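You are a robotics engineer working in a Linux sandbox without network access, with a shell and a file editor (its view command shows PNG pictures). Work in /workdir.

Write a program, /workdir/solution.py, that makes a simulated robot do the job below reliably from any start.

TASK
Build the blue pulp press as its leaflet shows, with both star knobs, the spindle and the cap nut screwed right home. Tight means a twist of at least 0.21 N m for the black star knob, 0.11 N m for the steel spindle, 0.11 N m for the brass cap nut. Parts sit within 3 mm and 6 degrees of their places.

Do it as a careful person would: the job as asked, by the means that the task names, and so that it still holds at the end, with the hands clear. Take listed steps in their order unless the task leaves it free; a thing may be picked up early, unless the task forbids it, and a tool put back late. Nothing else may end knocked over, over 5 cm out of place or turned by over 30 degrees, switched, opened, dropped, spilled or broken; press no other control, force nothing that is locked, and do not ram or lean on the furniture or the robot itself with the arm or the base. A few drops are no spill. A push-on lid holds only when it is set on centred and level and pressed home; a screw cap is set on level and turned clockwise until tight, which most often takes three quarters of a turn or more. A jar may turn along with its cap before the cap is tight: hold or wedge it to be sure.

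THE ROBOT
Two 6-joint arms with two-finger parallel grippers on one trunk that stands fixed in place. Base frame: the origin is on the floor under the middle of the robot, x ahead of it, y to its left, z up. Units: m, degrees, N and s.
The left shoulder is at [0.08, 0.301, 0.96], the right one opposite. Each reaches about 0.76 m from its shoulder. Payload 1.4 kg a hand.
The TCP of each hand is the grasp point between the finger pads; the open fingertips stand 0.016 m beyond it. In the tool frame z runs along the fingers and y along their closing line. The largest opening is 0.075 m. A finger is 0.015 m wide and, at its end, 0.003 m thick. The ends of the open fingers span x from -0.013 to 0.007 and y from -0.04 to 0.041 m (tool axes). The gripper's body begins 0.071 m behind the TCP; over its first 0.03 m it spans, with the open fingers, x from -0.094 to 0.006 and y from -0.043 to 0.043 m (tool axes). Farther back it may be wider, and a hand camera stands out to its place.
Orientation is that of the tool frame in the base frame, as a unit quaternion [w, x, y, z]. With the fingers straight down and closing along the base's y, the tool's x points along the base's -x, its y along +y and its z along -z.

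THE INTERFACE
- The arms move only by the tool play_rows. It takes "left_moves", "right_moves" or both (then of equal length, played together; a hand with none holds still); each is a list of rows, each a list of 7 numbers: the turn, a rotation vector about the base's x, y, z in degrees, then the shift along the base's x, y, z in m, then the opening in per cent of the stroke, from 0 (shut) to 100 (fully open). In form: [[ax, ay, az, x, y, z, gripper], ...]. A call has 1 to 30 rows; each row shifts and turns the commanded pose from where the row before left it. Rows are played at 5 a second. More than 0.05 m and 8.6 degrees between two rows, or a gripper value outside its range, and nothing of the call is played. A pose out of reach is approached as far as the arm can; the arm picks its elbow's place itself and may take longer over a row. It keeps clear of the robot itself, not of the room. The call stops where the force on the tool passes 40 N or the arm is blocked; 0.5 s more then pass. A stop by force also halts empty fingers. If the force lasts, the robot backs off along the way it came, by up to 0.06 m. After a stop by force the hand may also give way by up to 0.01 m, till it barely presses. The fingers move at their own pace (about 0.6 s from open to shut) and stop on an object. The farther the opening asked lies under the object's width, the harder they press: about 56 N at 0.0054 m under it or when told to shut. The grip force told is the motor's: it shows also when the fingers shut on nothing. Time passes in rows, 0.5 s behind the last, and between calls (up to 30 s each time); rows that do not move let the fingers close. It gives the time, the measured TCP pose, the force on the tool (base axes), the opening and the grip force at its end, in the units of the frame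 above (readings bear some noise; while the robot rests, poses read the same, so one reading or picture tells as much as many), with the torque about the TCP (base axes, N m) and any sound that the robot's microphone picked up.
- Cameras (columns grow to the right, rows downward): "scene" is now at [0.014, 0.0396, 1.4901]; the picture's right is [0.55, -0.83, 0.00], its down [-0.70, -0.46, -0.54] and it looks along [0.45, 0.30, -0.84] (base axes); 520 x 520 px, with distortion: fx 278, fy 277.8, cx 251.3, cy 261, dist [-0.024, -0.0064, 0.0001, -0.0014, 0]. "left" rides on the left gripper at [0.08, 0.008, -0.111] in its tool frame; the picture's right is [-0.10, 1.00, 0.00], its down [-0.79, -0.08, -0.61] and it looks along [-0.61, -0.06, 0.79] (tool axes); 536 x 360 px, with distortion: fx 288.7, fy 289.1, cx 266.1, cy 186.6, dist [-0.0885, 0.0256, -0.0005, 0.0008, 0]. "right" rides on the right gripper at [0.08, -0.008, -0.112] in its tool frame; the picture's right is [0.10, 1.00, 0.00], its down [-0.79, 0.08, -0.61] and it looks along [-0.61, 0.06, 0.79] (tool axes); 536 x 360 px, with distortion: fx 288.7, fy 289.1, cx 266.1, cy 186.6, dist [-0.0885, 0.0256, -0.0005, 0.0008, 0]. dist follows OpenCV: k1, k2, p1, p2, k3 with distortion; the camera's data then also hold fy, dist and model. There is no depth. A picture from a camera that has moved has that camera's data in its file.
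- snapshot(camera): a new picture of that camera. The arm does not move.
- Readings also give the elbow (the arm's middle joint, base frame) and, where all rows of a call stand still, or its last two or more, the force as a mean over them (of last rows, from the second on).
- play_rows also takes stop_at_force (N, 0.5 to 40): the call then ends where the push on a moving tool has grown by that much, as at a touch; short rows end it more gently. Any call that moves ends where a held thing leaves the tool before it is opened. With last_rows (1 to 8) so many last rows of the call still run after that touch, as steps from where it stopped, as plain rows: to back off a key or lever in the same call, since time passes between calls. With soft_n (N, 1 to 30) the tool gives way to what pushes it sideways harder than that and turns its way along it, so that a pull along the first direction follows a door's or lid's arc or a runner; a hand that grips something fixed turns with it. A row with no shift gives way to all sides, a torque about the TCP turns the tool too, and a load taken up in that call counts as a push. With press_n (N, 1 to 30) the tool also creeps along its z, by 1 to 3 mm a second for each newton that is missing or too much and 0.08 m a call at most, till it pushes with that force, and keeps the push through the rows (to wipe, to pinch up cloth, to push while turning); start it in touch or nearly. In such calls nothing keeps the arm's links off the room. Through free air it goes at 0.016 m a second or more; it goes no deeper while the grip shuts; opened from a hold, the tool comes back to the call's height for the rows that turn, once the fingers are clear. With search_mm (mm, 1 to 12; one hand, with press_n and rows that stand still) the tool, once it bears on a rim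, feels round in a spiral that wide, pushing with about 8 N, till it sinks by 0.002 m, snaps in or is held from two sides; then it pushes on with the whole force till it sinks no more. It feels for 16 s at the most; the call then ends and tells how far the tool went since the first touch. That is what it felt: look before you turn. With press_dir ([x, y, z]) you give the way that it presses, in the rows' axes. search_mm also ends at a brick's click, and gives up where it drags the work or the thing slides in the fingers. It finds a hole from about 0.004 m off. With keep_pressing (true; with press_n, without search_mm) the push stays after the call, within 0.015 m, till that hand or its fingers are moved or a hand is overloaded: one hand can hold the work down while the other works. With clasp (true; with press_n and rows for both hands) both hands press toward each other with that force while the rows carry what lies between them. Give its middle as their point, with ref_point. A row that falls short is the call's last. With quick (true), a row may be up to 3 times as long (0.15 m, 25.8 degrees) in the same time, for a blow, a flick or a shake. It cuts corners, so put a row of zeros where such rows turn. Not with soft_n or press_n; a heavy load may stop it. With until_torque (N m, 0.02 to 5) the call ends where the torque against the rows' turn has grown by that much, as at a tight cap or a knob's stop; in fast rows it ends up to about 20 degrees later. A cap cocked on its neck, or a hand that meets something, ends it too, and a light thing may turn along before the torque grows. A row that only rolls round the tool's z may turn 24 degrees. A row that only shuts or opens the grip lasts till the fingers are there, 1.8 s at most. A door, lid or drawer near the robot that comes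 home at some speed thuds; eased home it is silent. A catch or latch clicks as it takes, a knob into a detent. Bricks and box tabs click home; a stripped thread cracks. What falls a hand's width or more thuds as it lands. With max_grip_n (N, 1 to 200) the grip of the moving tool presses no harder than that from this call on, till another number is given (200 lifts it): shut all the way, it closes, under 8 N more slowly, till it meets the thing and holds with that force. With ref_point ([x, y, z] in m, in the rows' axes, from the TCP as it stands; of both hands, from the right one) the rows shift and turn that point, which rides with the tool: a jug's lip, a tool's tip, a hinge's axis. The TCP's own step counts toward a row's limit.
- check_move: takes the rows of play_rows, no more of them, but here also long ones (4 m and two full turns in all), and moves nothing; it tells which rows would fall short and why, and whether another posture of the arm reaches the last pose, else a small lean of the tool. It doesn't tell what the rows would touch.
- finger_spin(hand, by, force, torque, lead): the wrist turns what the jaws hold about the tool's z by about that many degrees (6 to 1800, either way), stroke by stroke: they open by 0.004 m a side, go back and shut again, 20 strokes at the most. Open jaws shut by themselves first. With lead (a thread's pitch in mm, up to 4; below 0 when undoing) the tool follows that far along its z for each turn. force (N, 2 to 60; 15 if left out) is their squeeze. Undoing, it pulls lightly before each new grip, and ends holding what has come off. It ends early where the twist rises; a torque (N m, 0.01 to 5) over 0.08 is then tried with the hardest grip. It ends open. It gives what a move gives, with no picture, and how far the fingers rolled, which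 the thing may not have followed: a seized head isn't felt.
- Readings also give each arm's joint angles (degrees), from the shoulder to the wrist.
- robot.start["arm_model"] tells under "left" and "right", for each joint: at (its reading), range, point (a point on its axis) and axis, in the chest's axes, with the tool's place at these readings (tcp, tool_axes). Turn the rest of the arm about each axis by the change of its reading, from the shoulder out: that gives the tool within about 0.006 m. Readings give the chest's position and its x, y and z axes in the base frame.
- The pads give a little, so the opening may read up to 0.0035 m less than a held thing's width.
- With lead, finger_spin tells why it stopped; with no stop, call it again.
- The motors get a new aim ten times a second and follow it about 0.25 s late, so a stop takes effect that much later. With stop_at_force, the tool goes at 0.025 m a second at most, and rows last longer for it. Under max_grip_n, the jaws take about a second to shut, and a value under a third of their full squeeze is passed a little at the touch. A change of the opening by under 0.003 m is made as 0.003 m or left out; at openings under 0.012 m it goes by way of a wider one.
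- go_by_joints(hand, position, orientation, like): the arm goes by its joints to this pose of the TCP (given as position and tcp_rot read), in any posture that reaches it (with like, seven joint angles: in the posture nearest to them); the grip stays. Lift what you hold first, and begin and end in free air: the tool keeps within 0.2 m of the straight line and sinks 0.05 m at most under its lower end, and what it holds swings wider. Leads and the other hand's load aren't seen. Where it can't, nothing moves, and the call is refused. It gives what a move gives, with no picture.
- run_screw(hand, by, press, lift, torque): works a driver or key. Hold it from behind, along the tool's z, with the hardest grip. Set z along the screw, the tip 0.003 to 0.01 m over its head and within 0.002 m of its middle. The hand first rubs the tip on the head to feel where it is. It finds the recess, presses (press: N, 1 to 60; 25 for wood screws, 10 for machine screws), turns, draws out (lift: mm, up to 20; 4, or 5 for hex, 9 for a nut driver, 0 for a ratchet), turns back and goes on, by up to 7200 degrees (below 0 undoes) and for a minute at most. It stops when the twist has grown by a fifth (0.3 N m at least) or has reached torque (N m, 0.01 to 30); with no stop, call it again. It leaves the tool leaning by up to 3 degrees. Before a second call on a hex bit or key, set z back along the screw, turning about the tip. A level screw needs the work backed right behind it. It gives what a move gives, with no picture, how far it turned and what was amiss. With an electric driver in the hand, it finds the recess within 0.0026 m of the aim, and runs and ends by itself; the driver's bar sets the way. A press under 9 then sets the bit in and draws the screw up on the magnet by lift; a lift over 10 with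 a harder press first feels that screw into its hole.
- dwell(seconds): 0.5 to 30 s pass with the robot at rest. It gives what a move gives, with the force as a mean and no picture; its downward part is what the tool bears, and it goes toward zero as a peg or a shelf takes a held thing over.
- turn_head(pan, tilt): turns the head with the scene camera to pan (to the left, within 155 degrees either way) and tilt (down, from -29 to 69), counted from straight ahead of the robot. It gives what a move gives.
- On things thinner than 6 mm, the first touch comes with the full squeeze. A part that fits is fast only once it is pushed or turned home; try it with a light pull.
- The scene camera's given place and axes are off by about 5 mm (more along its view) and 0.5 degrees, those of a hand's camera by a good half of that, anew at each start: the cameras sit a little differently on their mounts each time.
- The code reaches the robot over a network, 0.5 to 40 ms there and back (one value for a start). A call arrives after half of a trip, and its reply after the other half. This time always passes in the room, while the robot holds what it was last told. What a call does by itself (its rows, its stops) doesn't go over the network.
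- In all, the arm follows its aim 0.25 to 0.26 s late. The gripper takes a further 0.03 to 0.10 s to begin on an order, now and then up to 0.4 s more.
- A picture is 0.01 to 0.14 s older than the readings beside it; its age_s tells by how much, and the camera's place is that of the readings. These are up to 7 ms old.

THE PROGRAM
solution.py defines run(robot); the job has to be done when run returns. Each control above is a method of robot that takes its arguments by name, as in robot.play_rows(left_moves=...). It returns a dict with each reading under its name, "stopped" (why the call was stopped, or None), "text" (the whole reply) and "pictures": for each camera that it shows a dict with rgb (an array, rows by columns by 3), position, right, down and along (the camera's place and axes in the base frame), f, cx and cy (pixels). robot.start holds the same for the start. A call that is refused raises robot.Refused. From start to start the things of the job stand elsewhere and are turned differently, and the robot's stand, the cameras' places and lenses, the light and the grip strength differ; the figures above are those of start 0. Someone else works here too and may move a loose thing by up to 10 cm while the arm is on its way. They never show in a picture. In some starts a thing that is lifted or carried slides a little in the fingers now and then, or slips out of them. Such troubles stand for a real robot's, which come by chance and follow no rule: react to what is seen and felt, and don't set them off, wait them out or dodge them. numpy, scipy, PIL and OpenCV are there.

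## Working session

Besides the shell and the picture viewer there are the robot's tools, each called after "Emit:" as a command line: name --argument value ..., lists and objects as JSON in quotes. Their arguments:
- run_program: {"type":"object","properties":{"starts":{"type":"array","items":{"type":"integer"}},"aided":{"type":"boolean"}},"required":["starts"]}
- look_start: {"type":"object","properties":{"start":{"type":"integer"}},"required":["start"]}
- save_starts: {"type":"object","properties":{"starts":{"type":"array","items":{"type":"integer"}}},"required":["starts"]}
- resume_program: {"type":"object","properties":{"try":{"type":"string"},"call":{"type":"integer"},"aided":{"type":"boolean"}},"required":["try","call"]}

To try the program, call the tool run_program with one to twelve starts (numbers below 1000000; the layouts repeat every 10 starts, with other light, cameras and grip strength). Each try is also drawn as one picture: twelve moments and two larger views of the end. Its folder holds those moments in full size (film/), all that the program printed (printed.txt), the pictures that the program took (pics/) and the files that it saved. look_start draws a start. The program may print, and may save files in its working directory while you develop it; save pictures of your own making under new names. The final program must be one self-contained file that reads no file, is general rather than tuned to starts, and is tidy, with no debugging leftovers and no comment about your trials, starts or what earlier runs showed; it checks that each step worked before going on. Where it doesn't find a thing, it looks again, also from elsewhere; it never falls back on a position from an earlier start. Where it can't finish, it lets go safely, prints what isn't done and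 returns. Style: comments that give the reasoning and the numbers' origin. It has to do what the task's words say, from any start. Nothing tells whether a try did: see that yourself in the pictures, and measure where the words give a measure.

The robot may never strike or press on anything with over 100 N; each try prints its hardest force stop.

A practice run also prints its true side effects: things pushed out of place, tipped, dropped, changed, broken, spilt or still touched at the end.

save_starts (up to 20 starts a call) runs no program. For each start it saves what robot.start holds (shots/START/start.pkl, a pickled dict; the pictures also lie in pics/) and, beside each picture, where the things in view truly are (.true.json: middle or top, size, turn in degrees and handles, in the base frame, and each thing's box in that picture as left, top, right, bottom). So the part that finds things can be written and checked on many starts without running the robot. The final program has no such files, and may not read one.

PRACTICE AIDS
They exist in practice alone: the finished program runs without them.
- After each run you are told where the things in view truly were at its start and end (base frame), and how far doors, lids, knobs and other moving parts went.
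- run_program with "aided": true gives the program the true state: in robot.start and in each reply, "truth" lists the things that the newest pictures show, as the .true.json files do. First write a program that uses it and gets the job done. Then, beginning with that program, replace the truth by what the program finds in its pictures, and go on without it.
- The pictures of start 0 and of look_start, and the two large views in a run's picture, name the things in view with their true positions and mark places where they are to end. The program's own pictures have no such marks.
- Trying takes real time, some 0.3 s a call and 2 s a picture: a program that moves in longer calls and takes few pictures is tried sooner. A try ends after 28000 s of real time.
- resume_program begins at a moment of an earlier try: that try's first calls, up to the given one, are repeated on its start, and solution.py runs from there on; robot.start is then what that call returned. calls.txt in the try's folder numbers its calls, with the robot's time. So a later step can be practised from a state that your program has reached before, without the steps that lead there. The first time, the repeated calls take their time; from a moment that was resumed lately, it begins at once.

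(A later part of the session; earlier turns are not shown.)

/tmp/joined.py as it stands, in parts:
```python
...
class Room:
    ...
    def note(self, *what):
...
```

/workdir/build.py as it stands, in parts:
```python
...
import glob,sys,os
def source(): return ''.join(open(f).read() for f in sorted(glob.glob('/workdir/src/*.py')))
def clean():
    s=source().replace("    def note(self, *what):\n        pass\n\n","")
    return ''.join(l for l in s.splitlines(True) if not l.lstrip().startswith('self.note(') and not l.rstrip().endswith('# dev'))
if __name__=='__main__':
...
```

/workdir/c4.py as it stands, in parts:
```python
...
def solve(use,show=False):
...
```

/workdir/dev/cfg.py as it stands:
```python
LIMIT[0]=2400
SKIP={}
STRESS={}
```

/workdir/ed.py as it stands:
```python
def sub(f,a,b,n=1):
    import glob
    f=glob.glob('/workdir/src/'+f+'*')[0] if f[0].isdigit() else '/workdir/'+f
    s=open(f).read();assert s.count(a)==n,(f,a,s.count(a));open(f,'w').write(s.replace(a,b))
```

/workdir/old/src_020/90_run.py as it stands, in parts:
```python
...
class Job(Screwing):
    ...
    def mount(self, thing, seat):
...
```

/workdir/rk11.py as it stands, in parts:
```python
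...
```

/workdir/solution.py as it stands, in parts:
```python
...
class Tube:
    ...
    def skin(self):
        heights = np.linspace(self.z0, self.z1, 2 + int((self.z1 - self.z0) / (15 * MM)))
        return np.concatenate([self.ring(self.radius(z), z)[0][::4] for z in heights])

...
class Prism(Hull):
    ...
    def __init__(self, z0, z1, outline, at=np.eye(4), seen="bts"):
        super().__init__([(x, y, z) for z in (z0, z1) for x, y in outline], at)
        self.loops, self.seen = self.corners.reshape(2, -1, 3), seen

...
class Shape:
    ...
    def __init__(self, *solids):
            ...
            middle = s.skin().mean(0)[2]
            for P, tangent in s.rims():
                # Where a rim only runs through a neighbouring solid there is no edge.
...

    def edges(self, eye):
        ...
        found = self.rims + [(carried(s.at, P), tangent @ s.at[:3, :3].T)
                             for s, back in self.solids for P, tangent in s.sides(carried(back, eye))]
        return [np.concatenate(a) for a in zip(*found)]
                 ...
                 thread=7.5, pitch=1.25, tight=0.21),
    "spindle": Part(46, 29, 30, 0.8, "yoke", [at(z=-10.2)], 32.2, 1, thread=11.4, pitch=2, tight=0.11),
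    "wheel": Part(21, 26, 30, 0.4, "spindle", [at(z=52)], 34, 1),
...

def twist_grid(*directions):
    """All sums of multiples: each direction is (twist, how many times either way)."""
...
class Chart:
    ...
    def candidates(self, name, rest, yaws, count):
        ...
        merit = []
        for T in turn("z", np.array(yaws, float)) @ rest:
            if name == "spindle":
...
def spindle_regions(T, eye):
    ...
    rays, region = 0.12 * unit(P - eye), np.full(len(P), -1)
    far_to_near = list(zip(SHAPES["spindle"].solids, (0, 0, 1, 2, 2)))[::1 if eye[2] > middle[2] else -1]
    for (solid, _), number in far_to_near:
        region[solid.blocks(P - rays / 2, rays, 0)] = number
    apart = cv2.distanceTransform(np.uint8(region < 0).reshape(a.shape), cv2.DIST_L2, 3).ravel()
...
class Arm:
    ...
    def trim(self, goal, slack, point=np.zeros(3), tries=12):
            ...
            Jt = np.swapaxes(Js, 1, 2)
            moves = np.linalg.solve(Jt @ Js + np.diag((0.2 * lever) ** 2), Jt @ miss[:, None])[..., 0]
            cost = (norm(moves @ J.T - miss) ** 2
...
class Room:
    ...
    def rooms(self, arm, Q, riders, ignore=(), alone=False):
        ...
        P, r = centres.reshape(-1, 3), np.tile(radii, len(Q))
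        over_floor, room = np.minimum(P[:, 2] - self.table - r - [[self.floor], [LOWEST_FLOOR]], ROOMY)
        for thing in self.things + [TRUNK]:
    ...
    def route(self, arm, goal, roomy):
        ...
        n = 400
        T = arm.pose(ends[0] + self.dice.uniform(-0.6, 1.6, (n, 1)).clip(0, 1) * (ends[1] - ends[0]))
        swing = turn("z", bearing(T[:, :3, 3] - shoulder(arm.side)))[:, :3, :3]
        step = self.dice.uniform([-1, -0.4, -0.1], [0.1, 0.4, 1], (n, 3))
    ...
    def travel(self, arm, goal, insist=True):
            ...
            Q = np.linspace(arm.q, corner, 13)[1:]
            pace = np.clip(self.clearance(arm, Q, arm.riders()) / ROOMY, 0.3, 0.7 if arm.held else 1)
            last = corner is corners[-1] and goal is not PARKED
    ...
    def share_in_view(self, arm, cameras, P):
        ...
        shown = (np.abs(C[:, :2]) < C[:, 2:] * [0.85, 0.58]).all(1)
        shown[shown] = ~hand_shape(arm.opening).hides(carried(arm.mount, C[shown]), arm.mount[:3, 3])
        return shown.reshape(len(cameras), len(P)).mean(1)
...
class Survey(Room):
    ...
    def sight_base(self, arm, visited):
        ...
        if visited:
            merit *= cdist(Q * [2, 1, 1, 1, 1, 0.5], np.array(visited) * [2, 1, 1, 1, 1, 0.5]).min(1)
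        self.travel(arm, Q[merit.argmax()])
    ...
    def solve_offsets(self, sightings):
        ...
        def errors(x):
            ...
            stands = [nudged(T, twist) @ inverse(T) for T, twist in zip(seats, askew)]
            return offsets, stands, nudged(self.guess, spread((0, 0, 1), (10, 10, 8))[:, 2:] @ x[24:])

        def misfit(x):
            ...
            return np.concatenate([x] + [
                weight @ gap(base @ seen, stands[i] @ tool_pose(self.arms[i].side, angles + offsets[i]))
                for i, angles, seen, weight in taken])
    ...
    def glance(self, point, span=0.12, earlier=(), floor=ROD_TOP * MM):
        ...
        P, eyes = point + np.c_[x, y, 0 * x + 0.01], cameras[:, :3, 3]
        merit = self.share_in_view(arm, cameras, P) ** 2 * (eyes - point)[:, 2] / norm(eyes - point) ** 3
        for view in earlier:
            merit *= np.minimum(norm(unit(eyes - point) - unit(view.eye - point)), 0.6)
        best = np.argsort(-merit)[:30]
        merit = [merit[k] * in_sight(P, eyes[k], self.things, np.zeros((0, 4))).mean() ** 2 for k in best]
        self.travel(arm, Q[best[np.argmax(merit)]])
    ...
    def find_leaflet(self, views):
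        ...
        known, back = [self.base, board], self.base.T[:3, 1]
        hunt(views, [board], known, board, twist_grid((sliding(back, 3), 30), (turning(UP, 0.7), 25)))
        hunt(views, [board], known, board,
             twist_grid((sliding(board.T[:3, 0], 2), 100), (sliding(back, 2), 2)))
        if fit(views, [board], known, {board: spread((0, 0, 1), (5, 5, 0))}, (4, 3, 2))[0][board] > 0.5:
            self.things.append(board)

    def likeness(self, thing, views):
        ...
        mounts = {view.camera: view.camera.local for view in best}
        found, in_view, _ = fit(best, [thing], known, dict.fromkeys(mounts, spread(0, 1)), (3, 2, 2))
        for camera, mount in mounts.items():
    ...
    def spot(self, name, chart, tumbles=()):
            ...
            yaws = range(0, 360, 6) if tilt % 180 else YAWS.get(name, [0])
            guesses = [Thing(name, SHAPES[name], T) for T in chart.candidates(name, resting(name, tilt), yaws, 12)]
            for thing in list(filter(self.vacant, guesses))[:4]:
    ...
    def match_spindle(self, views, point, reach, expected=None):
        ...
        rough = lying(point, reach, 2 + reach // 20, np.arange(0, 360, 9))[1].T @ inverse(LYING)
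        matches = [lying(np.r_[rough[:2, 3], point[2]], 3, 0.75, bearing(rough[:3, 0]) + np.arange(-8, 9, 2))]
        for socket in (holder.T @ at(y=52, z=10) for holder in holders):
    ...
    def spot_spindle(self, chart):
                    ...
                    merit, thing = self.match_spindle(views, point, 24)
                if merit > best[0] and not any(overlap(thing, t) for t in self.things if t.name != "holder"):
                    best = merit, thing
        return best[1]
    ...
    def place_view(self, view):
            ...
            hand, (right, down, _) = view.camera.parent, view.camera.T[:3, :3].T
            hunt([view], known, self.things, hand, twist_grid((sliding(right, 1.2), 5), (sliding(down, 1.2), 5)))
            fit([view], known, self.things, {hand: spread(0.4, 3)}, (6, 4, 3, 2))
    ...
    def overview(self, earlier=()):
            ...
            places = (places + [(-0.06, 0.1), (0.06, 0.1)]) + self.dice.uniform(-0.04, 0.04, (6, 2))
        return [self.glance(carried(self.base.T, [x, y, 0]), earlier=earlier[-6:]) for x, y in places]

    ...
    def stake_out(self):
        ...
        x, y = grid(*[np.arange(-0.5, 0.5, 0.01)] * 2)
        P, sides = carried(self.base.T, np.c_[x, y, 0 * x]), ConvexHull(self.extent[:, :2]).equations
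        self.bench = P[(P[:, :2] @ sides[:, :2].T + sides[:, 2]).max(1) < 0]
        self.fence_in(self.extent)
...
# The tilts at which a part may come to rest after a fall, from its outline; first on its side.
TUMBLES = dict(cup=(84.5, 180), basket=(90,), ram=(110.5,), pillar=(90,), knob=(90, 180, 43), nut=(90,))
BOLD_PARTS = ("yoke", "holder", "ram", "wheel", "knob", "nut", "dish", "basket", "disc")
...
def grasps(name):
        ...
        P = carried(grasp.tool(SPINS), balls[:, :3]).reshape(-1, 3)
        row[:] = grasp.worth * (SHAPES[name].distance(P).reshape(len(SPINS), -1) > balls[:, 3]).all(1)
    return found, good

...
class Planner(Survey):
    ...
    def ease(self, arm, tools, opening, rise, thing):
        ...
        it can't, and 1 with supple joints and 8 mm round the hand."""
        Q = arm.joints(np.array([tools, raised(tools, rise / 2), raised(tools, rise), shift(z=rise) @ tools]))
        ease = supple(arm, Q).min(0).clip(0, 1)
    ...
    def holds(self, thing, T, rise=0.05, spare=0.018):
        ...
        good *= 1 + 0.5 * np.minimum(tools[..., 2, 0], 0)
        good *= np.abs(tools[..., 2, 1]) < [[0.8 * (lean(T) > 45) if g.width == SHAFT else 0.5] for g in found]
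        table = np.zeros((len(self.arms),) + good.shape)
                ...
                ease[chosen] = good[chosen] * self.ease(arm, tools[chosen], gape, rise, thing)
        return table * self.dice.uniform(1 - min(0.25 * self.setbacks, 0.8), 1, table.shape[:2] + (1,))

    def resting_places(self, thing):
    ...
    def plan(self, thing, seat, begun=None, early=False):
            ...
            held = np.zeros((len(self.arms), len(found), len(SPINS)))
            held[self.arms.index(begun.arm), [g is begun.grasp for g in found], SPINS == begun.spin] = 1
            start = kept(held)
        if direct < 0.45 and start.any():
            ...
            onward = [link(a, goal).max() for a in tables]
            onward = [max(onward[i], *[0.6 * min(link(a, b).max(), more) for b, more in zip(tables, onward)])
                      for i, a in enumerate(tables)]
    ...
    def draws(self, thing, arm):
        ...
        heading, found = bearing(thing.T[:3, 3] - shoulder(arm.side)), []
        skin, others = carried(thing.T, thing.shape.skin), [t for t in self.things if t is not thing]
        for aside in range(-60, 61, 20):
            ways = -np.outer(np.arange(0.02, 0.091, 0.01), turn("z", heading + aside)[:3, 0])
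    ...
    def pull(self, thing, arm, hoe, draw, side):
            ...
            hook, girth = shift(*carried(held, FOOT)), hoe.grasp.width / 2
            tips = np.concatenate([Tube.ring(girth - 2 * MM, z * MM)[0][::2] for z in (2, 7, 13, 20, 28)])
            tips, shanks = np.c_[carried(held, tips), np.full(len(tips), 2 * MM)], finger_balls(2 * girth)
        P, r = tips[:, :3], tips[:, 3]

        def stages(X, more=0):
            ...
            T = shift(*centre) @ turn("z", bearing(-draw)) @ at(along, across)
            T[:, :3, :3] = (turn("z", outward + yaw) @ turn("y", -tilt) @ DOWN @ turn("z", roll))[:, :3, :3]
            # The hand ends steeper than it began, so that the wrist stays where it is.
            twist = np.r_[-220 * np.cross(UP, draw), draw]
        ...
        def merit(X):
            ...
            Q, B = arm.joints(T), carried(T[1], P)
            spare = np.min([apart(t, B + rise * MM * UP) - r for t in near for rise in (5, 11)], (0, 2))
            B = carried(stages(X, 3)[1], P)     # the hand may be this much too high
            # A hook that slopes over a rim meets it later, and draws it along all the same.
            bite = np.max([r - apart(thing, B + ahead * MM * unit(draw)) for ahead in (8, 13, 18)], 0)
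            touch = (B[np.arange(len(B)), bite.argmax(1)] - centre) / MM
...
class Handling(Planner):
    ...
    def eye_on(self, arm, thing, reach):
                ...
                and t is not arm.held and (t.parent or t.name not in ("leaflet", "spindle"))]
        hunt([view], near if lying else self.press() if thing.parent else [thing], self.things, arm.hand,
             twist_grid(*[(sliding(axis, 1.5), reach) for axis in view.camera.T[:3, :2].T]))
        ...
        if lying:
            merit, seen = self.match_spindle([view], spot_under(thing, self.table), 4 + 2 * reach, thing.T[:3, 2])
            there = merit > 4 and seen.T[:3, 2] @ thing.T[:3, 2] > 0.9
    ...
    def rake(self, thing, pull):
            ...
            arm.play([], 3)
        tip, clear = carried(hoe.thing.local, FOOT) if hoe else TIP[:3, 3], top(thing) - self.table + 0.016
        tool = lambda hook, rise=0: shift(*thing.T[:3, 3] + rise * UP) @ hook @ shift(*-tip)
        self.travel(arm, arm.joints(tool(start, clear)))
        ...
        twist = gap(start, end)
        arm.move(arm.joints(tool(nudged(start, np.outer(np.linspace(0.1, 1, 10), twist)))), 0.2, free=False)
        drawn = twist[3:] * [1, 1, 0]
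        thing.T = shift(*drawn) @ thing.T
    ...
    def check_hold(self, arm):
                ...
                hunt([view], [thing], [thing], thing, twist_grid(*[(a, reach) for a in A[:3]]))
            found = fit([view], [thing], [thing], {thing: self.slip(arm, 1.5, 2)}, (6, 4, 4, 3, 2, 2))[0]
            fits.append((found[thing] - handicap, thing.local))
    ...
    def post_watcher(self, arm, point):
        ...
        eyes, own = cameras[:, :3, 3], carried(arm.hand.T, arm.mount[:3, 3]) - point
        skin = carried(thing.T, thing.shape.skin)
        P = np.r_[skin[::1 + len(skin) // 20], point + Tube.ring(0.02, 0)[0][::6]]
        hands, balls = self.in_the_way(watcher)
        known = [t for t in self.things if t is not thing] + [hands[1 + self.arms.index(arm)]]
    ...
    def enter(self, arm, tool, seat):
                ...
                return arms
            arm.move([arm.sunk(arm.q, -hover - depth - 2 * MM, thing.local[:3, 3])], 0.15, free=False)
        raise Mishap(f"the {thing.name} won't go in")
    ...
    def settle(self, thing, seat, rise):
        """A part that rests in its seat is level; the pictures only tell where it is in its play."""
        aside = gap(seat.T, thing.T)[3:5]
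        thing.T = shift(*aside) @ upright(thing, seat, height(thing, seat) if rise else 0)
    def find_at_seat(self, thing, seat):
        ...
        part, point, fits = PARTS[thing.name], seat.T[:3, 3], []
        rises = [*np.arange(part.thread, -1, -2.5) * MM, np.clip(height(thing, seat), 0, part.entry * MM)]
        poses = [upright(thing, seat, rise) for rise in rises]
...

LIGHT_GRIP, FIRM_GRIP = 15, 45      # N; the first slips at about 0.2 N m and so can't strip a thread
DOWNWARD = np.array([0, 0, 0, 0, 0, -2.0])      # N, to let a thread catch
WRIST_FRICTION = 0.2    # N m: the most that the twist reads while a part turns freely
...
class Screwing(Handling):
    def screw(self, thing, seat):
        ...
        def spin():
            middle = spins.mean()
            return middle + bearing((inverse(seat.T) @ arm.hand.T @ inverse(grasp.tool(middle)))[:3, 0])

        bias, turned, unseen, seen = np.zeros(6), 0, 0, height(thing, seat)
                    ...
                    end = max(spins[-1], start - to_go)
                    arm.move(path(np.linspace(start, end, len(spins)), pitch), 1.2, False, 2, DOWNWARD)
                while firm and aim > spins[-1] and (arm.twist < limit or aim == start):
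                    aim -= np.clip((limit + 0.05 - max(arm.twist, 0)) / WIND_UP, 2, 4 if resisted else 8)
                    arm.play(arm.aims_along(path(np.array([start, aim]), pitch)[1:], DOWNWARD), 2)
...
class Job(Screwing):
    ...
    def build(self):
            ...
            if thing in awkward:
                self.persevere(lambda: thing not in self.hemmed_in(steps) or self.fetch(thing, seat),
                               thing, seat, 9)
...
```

```bash
cd /workdir; cp solution.py /tmp/before.py; python3 - <<'E'
import glob
def wrap(a, cut, indent=None):
    """breaks the one line that contains `a` before `cut`; aligned with the innermost open bracket"""
    hits=[(f,i) for f in sorted(glob.glob('src/*.py')) for i,l in enumerate(open(f).read().split('\n')) if a in l and len(l)>100 and not l.lstrip().startswith('self.note(')]
    assert len(hits)==1,(a,hits)
    f,i=hits[0];L=open(f).read().split('\n');l=L[i];k=l.rindex(cut)
    head,tail=l[:k].rstrip(),l[k:]
    if indent is None:
        st=[]
        for j,c in enumerate(head):
            if c in '([{':st.append(j)
            if c in ')]}' and st:st.pop()
        n=st[-1]+1 if st else len(l)-len(l.lstrip())
    else: n=len(l)-len(l.lstrip())+indent
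    L[i:i+1]=[head,' '*n+tail];open(f,'w').write('\n'.join(L))
    if max(len(head),n+len(tail))>100:print('still long',head,tail)
from ed import sub
wrap('for s, back in self.solids for P, tangent','for P, tangent')
wrap('"spindle": Part(','thread=')
wrap('moves = np.linalg.solve(Jt','Jt @ miss')
wrap('over_floor, room = np.minimum','P[:, 2] - self.table',4)
wrap('pace = np.clip(self.clearance','0.3, 0.7')
wrap('shown[shown] = ~hand_shape','arm.mount[:3, 3])')
wrap('hunt(views, [board], known, board, twist_grid((sliding(back, 3)','twist_grid')
wrap('found, in_view, _ = fit(best','(3, 2, 2)')
wrap('guesses = [Thing(name','for T in')
wrap('matches = [lying(np.r_','bearing(rough')
wrap('hunt([view], known, self.things, hand','twist_grid')
wrap('return [self.glance(carried(self.base.T','for x, y')
wrap('TUMBLES = dict','knob=')
wrap('Q = arm.joints(np.array([tools','shift(z=rise)')
wrap('good *= np.abs(tools','for g in found')
wrap('onward = [max(onward[i]','for b, more')
wrap('tips = np.concatenate([Tube','for z in')
wrap('spare = np.min([apart','for t in near')
wrap('bite = np.max([r - apart','for ahead')
wrap('hunt([view], near if lying','self.things, arm.hand,')
wrap('merit, seen = self.match_spindle([view]','4 + 2 * reach')
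wrap('found = fit([view], [thing], [thing], {thing: self.slip','(6, 4, 4')
wrap('arm.move([arm.sunk(arm.q, -hover - depth','0.15, free')
wrap('rises = [*np.arange(part.thread','np.clip(height')
wrap('arm.move(path(np.linspace(start, end','1.2, False')
wrap('aim -= np.clip((limit','2, 4 if')
wrap('merit = [merit[k] * in_sight(P, eyes[k], self.things','for k in best')
wrap('merit *= cdist(Q * [2','np.array(visited)')
wrap('weight @ gap(base @ seen','stands[i] @')
wrap('self.persevere(lambda: thing not in','or self.fetch',4)
sub('45','''    far_to_near = list(zip(SHAPES["spindle"].solids, (0, 0, 1, 2, 2)))[::1 if eye[2] > middle[2] else -1]
    for (solid, _), number in far_to_near:
''','''    upwards = list(zip(SHAPES["spindle"].solids, (0, 0, 1, 2, 2)))
    for (solid, _), number in upwards[::1 if eye[2] > middle[2] else -1]:       # the nearest last
''')
sub('60','''        T = arm.pose(ends[0] + self.dice.uniform(-0.6, 1.6, (n, 1)).clip(0, 1) * (ends[1] - ends[0]))
''','''        shares = self.dice.uniform(-0.6, 1.6, (n, 1)).clip(0, 1)
        T = arm.pose(ends[0] + shares * (ends[1] - ends[0]))
''')
sub('70','''            return offsets, stands, nudged(self.guess, spread((0, 0, 1), (10, 10, 8))[:, 2:] @ x[24:])
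''','''            base = nudged(self.guess, spread((0, 0, 1), (10, 10, 8))[:, 2:] @ x[24:])
            return offsets, stands, base
''')
sub('70','''        merit = self.share_in_view(arm, cameras, P) ** 2 * (eyes - point)[:, 2] / norm(eyes - point) ** 3
''','''        merit = self.share_in_view(arm, cameras, P) ** 2
        merit *= (eyes - point)[:, 2] / norm(eyes - point) ** 3
''')
sub('70','''        if fit(views, [board], known, {board: spread((0, 0, 1), (5, 5, 0))}, (4, 3, 2))[0][board] > 0.5:
''','''        found = fit(views, [board], known, {board: spread((0, 0, 1), (5, 5, 0))}, (4, 3, 2))[0]
        if found[board] > 0.5:
''')
sub('70','''                if merit > best[0] and not any(overlap(thing, t) for t in self.things if t.name != "holder"):
''','''                crowded = any(overlap(thing, t) for t in self.things if t.name != "holder")
                if merit > best[0] and not crowded:
''')
sub('70','''        P, sides = carried(self.base.T, np.c_[x, y, 0 * x]), ConvexHull(self.extent[:, :2]).equations
''','''        P = carried(self.base.T, np.c_[x, y, 0 * x])
        sides = ConvexHull(self.extent[:, :2]).equations
''')
sub('75','''        row[:] = grasp.worth * (SHAPES[name].distance(P).reshape(len(SPINS), -1) > balls[:, 3]).all(1)
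''','''        clear = SHAPES[name].distance(P).reshape(len(SPINS), -1) > balls[:, 3]
        row[:] = grasp.worth * clear.all(1)
''')
sub('75','''        return table * self.dice.uniform(1 - min(0.25 * self.setbacks, 0.8), 1, table.shape[:2] + (1,))
''','''        chance = min(0.25 * self.setbacks, 0.8)
        return table * self.dice.uniform(1 - chance, 1, table.shape[:2] + (1,))
''')
sub('75','''            held[self.arms.index(begun.arm), [g is begun.grasp for g in found], SPINS == begun.spin] = 1
''','''            row = [grasp is begun.grasp for grasp in found]
            held[self.arms.index(begun.arm), row, SPINS == begun.spin] = 1
''')
sub('75','''        skin, others = carried(thing.T, thing.shape.skin), [t for t in self.things if t is not thing]
''','''        skin = carried(thing.T, thing.shape.skin)
        others = [t for t in self.things if t is not thing]
''')
sub('75','''            tips, shanks = np.c_[carried(held, tips), np.full(len(tips), 2 * MM)], finger_balls(2 * girth)
''','''            tips = np.c_[carried(held, tips), np.full(len(tips), 2 * MM)]
            shanks = finger_balls(2 * girth)
''')
sub('75','''            T[:, :3, :3] = (turn("z", outward + yaw) @ turn("y", -tilt) @ DOWN @ turn("z", roll))[:, :3, :3]
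''','''            facing = turn("z", outward + yaw) @ turn("y", -tilt) @ DOWN @ turn("z", roll)
            T[:, :3, :3] = facing[:, :3, :3]
''')
sub('80','''        tip, clear = carried(hoe.thing.local, FOOT) if hoe else TIP[:3, 3], top(thing) - self.table + 0.016
''','''        tip = carried(hoe.thing.local, FOOT) if hoe else TIP[:3, 3]
        clear = top(thing) - self.table + 0.016
''')
sub('80','''        arm.move(arm.joints(tool(nudged(start, np.outer(np.linspace(0.1, 1, 10), twist)))), 0.2, free=False)
''','''        stroke = nudged(start, np.outer(np.linspace(0.1, 1, 10), twist))
        arm.move(arm.joints(tool(stroke)), 0.2, free=False)
''')
sub('80','''        """A part that rests in its seat is level; the pictures only tell where it is in its play."""
''','''        """A part that rests in its seat is level; the pictures only place it within its play."""
''')
sub('85','''LIGHT_GRIP, FIRM_GRIP = 15, 45      # N; the first slips at about 0.2 N m and so can't strip a thread
''','''LIGHT_GRIP, FIRM_GRIP = 15, 45      # N; the first slips at about 0.2 N m, and so strips no thread
''')
sub('85','''            return middle + bearing((inverse(seat.T) @ arm.hand.T @ inverse(grasp.tool(middle)))[:3, 0])
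''','''            off = inverse(seat.T) @ arm.hand.T @ inverse(grasp.tool(middle))
            return middle + bearing(off[:3, 0])
''')
E
python3 build.py; python3 lint.py;  awk 'length>100 {print FNR": "$0}' solution.py; diff /tmp/before.py solution.py | grep '^>' | head -150
```

```text
imports
2775 lines
undefined set()
unused []
>                              for s, back in self.solids
>                              for P, tangent in s.sides(carried(back, eye))]
>     "spindle": Part(46, 29, 30, 0.8, "yoke", [at(z=-10.2)], 32.2, 1,
>                     thread=11.4, pitch=2, tight=0.11),
>     upwards = list(zip(SHAPES["spindle"].solids, (0, 0, 1, 2, 2)))
>     for (solid, _), number in upwards[::1 if eye[2] > middle[2] else -1]:       # the nearest last
>             moves = np.linalg.solve(Jt @ Js + np.diag((0.2 * lever) ** 2),
>                                     Jt @ miss[:, None])[..., 0]
>         over_floor, room = np.minimum(
>             P[:, 2] - self.table - r - [[self.floor], [LOWEST_FLOOR]], ROOMY)
>         shares = self.dice.uniform(-0.6, 1.6, (n, 1)).clip(0, 1)
>         T = arm.pose(ends[0] + shares * (ends[1] - ends[0]))
>             pace = np.clip(self.clearance(arm, Q, arm.riders()) / ROOMY,
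>                            0.3, 0.7 if arm.held else 1)
>         shown[shown] = ~hand_shape(arm.opening).hides(carried(arm.mount, C[shown]),
>                                                       arm.mount[:3, 3])
>             merit *= cdist(Q * [2, 1, 1, 1, 1, 0.5],
>                            np.array(visited) * [2, 1, 1, 1, 1, 0.5]).min(1)
>             base = nudged(self.guess, spread((0, 0, 1), (10, 10, 8))[:, 2:] @ x[24:])
>             return offsets, stands, base
>                 weight @ gap(base @ seen,
>                              stands[i] @ tool_pose(self.arms[i].side, angles + offsets[i]))
>         merit = self.share_in_view(arm, cameras, P) ** 2
>         merit *= (eyes - point)[:, 2] / norm(eyes - point) ** 3
>         merit = [merit[k] * in_sight(P, eyes[k], self.things, np.zeros((0, 4))).mean() ** 2
>                  for k in best]
>         hunt(views, [board], known, board,
>              twist_grid((sliding(back, 3), 30), (turning(UP, 0.7), 25)))
>         found = fit(views, [board], known, {board: spread((0, 0, 1), (5, 5, 0))}, (4, 3, 2))[0]
>         if found[board] > 0.5:
>         found, in_view, _ = fit(best, [thing], known, dict.fromkeys(mounts, spread(0, 1)),
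>                                 (3, 2, 2))
>             guesses = [Thing(name, SHAPES[name], T)
>                        for T in chart.candidates(name, resting(name, tilt), yaws, 12)]
>         matches = [lying(np.r_[rough[:2, 3], point[2]], 3, 0.75,
>                          bearing(rough[:3, 0]) + np.arange(-8, 9, 2))]
>                 crowded = any(overlap(thing, t) for t in self.things if t.name != "holder")
>                 if merit > best[0] and not crowded:
>             hunt([view], known, self.things, hand,
>                  twist_grid((sliding(right, 1.2), 5), (sliding(down, 1.2), 5)))
>         return [self.glance(carried(self.base.T, [x, y, 0]), earlier=earlier[-6:])
>                 for x, y in places]
>         P = carried(self.base.T, np.c_[x, y, 0 * x])
>         sides = ConvexHull(self.extent[:, :2]).equations
> TUMBLES = dict(cup=(84.5, 180), basket=(90,), ram=(110.5,), pillar=(90,),
>                knob=(90, 180, 43), nut=(90,))
>         clear = SHAPES[name].distance(P).reshape(len(SPINS), -1) > balls[:, 3]
>         row[:] = grasp.worth * clear.all(1)
>         Q = arm.joints(np.array([tools, raised(tools, rise / 2), raised(tools, rise),
>                                  shift(z=rise) @ tools]))
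>         good *= np.abs(tools[..., 2, 1]) < [[0.8 * (lean(T) > 45) if g.width == SHAFT else 0.5]
>                                             for g in found]
>         chance = min(0.25 * self.setbacks, 0.8)
>         return table * self.dice.uniform(1 - chance, 1, table.shape[:2] + (1,))
>             row = [grasp is begun.grasp for grasp in found]
>             held[self.arms.index(begun.arm), row, SPINS == begun.spin] = 1
>             onward = [max(onward[i], *[0.6 * min(link(a, b).max(), more)
>                                        for b, more in zip(tables, onward)])
>         skin = carried(thing.T, thing.shape.skin)
>         others = [t for t in self.things if t is not thing]
>             tips = np.concatenate([Tube.ring(girth - 2 * MM, z * MM)[0][::2]
>                                    for z in (2, 7, 13, 20, 28)])
>             tips = np.c_[carried(held, tips), np.full(len(tips), 2 * MM)]
>             shanks = finger_balls(2 * girth)
>             facing = turn("z", outward + yaw) @ turn("y", -tilt) @ DOWN @ turn("z", roll)
>             T[:, :3, :3] = facing[:, :3, :3]
>             spare = np.min([apart(t, B + rise * MM * UP) - r
>                             for t in near for rise in (5, 11)], (0, 2))
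>             bite = np.max([r - apart(thing, B + ahead * MM * unit(draw))
>                            for ahead in (8, 13, 18)], 0)
>         hunt([view], near if lying else self.press() if thing.parent else [thing],
>              self.things, arm.hand,
>             merit, seen = self.match_spindle([view], spot_under(thing, self.table),
>                                              4 + 2 * reach, thing.T[:3, 2])
>         tip = carried(hoe.thing.local, FOOT) if hoe else TIP[:3, 3]
>         clear = top(thing) - self.table + 0.016
>         stroke = nudged(start, np.outer(np.linspace(0.1, 1, 10), twist))
>         arm.move(arm.joints(tool(stroke)), 0.2, free=False)
>             found = fit([view], [thing], [thing], {thing: self.slip(arm, 1.5, 2)},
>                         (6, 4, 4, 3, 2, 2))[0]
>             arm.move([arm.sunk(arm.q, -hover - depth - 2 * MM, thing.local[:3, 3])],
>                      0.15, free=False)
>         """A part that rests in its seat is level; the pictures only place it within its play."""
>         rises = [*np.arange(part.thread, -1, -2.5) * MM,
>                  np.clip(height(thing, seat), 0, part.entry * MM)]
> LIGHT_GRIP, FIRM_GRIP = 15, 45      # N; the first slips at about 0.2 N m, and so strips no thread
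>             off = inverse(seat.T) @ arm.hand.T @ inverse(grasp.tool(middle))
>             return middle + bearing(off[:3, 0])
>                     arm.move(path(np.linspace(start, end, len(spins)), pitch),
>                              1.2, False, 2, DOWNWARD)
>                     aim -= np.clip((limit + 0.05 - max(arm.twist, 0)) / WIND_UP,
>                                    2, 4 if resisted else 8)
>                 self.persevere(lambda: thing not in self.hemmed_in(steps)
>                     or self.fetch(thing, seat),
```

```bash
cd /workdir; python3 - <<'E'
from ed import sub
sub('90','''                self.persevere(lambda: thing not in self.hemmed_in(steps)
                    or self.fetch(thing, seat),
                               thing, seat, 9)
''','''                self.persevere(
                    lambda: thing not in self.hemmed_in(steps) or self.fetch(thing, seat),
                    thing, seat, 9)
''')
E
python3 build.py dev/log.py dev/t_go.py dev/cfg.py; (timeout 550 python3 rk11.py 027_start92:spindle 027_start102:spindle 027_start99:wheel > /tmp/rk.txt 2>&1 &) ; K=mishap timeout 560 python3 mock.py 2 9 2>&1 | cut -c1-600; cat /tmp/rk.txt | cut -c1-200
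```

```text
imports
2967 lines
Traceback (most recent call last):
  File "/workdir/mock.py", line 57, in <module>
    try:s.build();s.finish()
        ~~~~~~~^^
  File "/tmp/joined.py", line 2663, in build
    self.persevere(
    ~~~~~~~~~~~~~~^
  File "/tmp/joined.py", line 2679, in persevere
    if step():
       ~~~~^^
  File "/tmp/joined.py", line 2664, in <lambda>
    lambda: thing not in self.hemmed_in(steps) or self.fetch(thing, seat),
                                                  ~~~~~~~~~~^^^^^^^^^^^^^
  File "/tmp/joined.py", line 2704, in fetch
    self.rake(thing, pull)
    ~~~~~~~~~^^^^^^^^^^^^^
  File "/workdir/mock.py", line 48, in rake
    def rake(s,thing,p): print('RAKE',thing.name,bool(p.hoe),(p.start[:3,3]*1e3).round(),((p.end-p.start)[:3,3]*1e3).round(),end=' | ');Job.rake(s,thing,p)
                                                                                                                                        ~~~~~~~~^^^^^^^^^^^
  File "/tmp/joined.py", line 2294, in rake
    self.missing.remove(thing)
    ~~~~~~~~~~~~~~~~~~~^^^^^^^
KeyError: <solution.Thing object at 0x7f86360165d0>
Traceback (most recent call last):
  File "/workdir/mock.py", line 57, in <module>
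    try:s.build();s.finish()
        ~~~~~~~^^
  File "/tmp/joined.py", line 2663, in build
    self.persevere(
    ~~~~~~~~~~~~~~^
  File "/tmp/joined.py", line 2679, in persevere
    if step():
       ~~~~^^
  File "/tmp/joined.py", line 2664, in <lambda>
    lambda: thing not in self.hemmed_in(steps) or self.fetch(thing, seat),
                                                  ~~~~~~~~~~^^^^^^^^^^^^^
  File "/tmp/joined.py", line 2704, in fetch
    self.rake(thing, pull)
    ~~~~~~~~~^^^^^^^^^^^^^
  File "/workdir/mock.py", line 48, in rake
    def rake(s,thing,p): print('RAKE',thing.name,bool(p.hoe),(p.start[:3,3]*1e3).round(),((p.end-p.start)[:3,3]*1e3).round(),end=' | ');Job.rake(s,thing,p)
                                                                                                                                        ~~~~~~~~^^^^^^^^^^^
  File "/tmp/joined.py", line 2294, in rake
    self.missing.remove(thing)
    ~~~~~~~~~~~~~~~~~~~^^^^^^^
KeyError: <solution.Thing object at 0x7f8635bbff50>
layout 2
RAKE spindle True [-10.  16.   1.] [-46. -78.  -0.] | AGAIN spindle |   t 71 calls 38 pics 6 cpu 63
layout 9
RAKE wheel True [ 26. -11.  21.] [-90.   8.   1.] | AGAIN wheel |   t 72 calls 38 pics 6 cpu 34
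```

```bash
cd /workdir; python3 - <<'E'
from ed import sub
sub('80','self.missing.remove(thing)','self.missing.discard(thing)')
E
sleep 45; cat /tmp/rk.txt | cut -c1-200; python3 build.py dev/log.py dev/t_go.py dev/cfg.py;  (K=mishap timeout 500 python3 mock.py 9 0 1 2>&1 | cut -c1-600 > /tmp/m1.txt &) ; K=mishap timeout 500 python3 mock.py 2 2>&1 | cut -c1-600; cat /tmp/m1.txt
```

```text
   rake False -0.72 [-70.0, -57.0, -0.0] [41.0, 57.0, -59.0, -30.0, -7.0, 3.0]
   rake False -0.8 [-70.0, -57.0, -0.0] [7.0, 51.0, 80.0, -30.0, -8.0, 5.0]
   rake True -0.01 [-70.0, -57.0, -0.0] [29.0, 63.0, -16.0, 24.0, -9.0, 9.0]
   rake True -0.02 [-70.0, -57.0, -0.0] [7.0, 59.0, 108.0, 32.0, -8.0, 6.0]
   rake False -1.2 [-85.0, -30.0, -0.0] [45.0, 61.0, -42.0, 24.0, -3.0, 8.0]
   rake False -1.21 [-85.0, -30.0, -0.0] [14.0, 43.0, 95.0, 31.0, -7.0, 6.0]
   rake True 0.27 [-85.0, -30.0, -0.0] [33.0, 66.0, -26.0, 25.0, -9.0, 8.0]
   rake True 0.25 [-85.0, -30.0, -0.0] [5.0, 53.0, 97.0, 30.0, -7.0, 5.0]
   rake False -0.27 [-36.0, -60.0, -0.0] [38.0, 61.0, -51.0, -14.0, -6.0, 8.0]
   rake False -0.25 [-36.0, -60.0, -0.0] [2.0, 43.0, 99.0, -31.0, 10.0, 9.0]
   rake True 0.68 [-36.0, -60.0, -0.0] [5.0, 60.0, -47.0, 56.0, 8.0, 7.0]
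   rake True 0.49 [-36.0, -60.0, -0.0] [17.0, 64.0, 102.0, 53.0, 9.0, 7.0]
   rake False -0.63 [-13.0, -69.0, -0.0] [48.0, 71.0, -75.0, 30.0, 10.0, 9.0]
   rake False -0.53 [-13.0, -69.0, -0.0] [0.0, 53.0, 113.0, -18.0, -7.0, 3.0]
027_start92 spindle cpu 54
True (array([ 0.54, -0.42,  0.74]), np.float64(14.999999999999972)) [-4. 18.  5.] [-36. -60.   0.]
   rake False -0.45 [-69.0, -58.0, -0.0] [39.0, 64.0, -45.0, -9.0, -8.0, 8.0]
   rake False -0.67 [-69.0, -58.0, -0.0] [5.0, 40.0, 115.0, -30.0, -9.0, 9.0]
   rake True -0.06 [-69.0, -58.0, -0.0] [39.0, 67.0, -42.0, 29.0, -9.0, 7.0]
   rake True -0.06 [-69.0, -58.0, -0.0] [2.0, 49.0, 101.0, 27.0, -11.0, 6.0]
   rake False -0.59 [-85.0, -31.0, -0.0] [32.0, 72.0, -60.0, 24.0, -10.0, 9.0]
   rake False -1.23 [-85.0, -31.0, -0.0] [16.0, 56.0, 99.0, 38.0, 0.0, -2.0]
   rake True 0.26 [-85.0, -31.0, -0.0] [32.0, 64.0, -29.0, 25.0, -9.0, 8.0]
   rake True 0.25 [-85.0, -31.0, -0.0] [7.0, 51.0, 102.0, 25.0, -9.0, 8.0]
   rake False -0.85 [-45.0, -78.0, -0.0] [36.0, 62.0, -41.0, -10.0, 10.0, -3.0]
   rake False -0.29 [-45.0, -78.0, -0.0] [5.0, 43.0, 105.0, -29.0, 10.0, 9.0]
   rake True 0.58 [-45.0, -78.0, -0.0] [4.0, 59.0, -47.0, 53.0, 11.0, 3.0]
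   rake True 0.36 [-45.0, -78.0, -0.0] [17.0, 62.0, 108.0, 51.0, 7.0, 7.0]
   rake False -0.7 [-12.0, -69.0, -0.0] [47.0, 69.0, -75.0, 26.0, 10.0, 9.0]
   rake False -0.81 [-12.0, -69.0, -0.0] [11.0, 58.0, 96.0, -3.0, 10.0, 9.0]
   rake True 0.49 [-12.0, -69.0, -0.0] [-1.0, 53.0, -53.0, 25.0, 12.0, 4.0]
   rake True 0.36 [-12.0, -69.0, -0.0] [11.0, 47.0, 104.0, 25.0, 10.0, 6.0]
027_start102 spindle cpu 52
True (array([ 0.54, -0.42,  0.73]), np.float64(14.999999999999972)) [-8. 16.  2.] [-45. -78.   0.]
   rake False -0.22 [-90.0, 9.0, -0.0] [-13.0, 49.0, -92.0, -30.0, 0.0, 3.0]
   rake False -0.36 [-90.0, 9.0, -0.0] [2.0, 49.0, 57.0, -28.0, -7.0, 3.0]
   rake True 0.68 [-90.0, 9.0, -0.0] [25.0, 63.0, -93.0, 28.0, -10.0, 7.0]
   rake True 0.44 [-90.0, 9.0, -0.0] [15.0, 62.0, 114.0, 31.0, -3.0, 9.0]
   rake False -0.13 [-81.0, 39.0, -0.0] [-7.0, 51.0, -84.0, -27.0, 4.0, 3.0]
   rake False -0.21 [-81.0, 39.0, -0.0] [11.0, 55.0, 57.0, -23.0, -4.0, 3.0]
   rake True 0.92 [-81.0, 39.0, -0.0] [25.0, 63.0, -87.0, 29.0, -7.0, 9.0]
   rake False -0.14 [-63.0, 64.0, -0.0] [-5.0, 51.0, -81.0, -28.0, -0.0, 3.0]
   rake False -0.54 [-63.0, 64.0, -0.0] [-31.0, 58.0, 26.0, -28.0, -5.0, 4.0]
027_start99 wheel cpu 12
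True (array([0.34, 0.17, 0.73]), np.float64(25.0)) [ 23. -19.  21.] [-81.  39.   0.]
imports
2967 lines
layout 2
RAKE spindle True [-10.  16.   1.] [-46. -78.  -0.] | AGAIN spindle |   t 1977 calls 1001 pics 176 cpu 146
```

```bash
cd /workdir; sleep 100; cat /tmp/m1.txt; sed -i 's/LIMIT\[0\]=2400/LIMIT[0]=12000/' dev/cfg.py; cat dev/cfg.py; python3 build.py dev/log.py dev/t_go.py dev/cfg.py; pgrep -af "mock|rk11"
```

```text
layout 9
RAKE wheel True [ 26. -11.  21.] [-90.   8.   1.] | AGAIN wheel |   t 1802 calls 812 pics 178 cpu 114
layout 0
  t 1747 calls 793 pics 166 cpu 46
layout 1
  t 1748 calls 808 pics 170 cpu 32
LIMIT[0]=12000
SKIP={}
STRESS={}
imports
2967 lines
```

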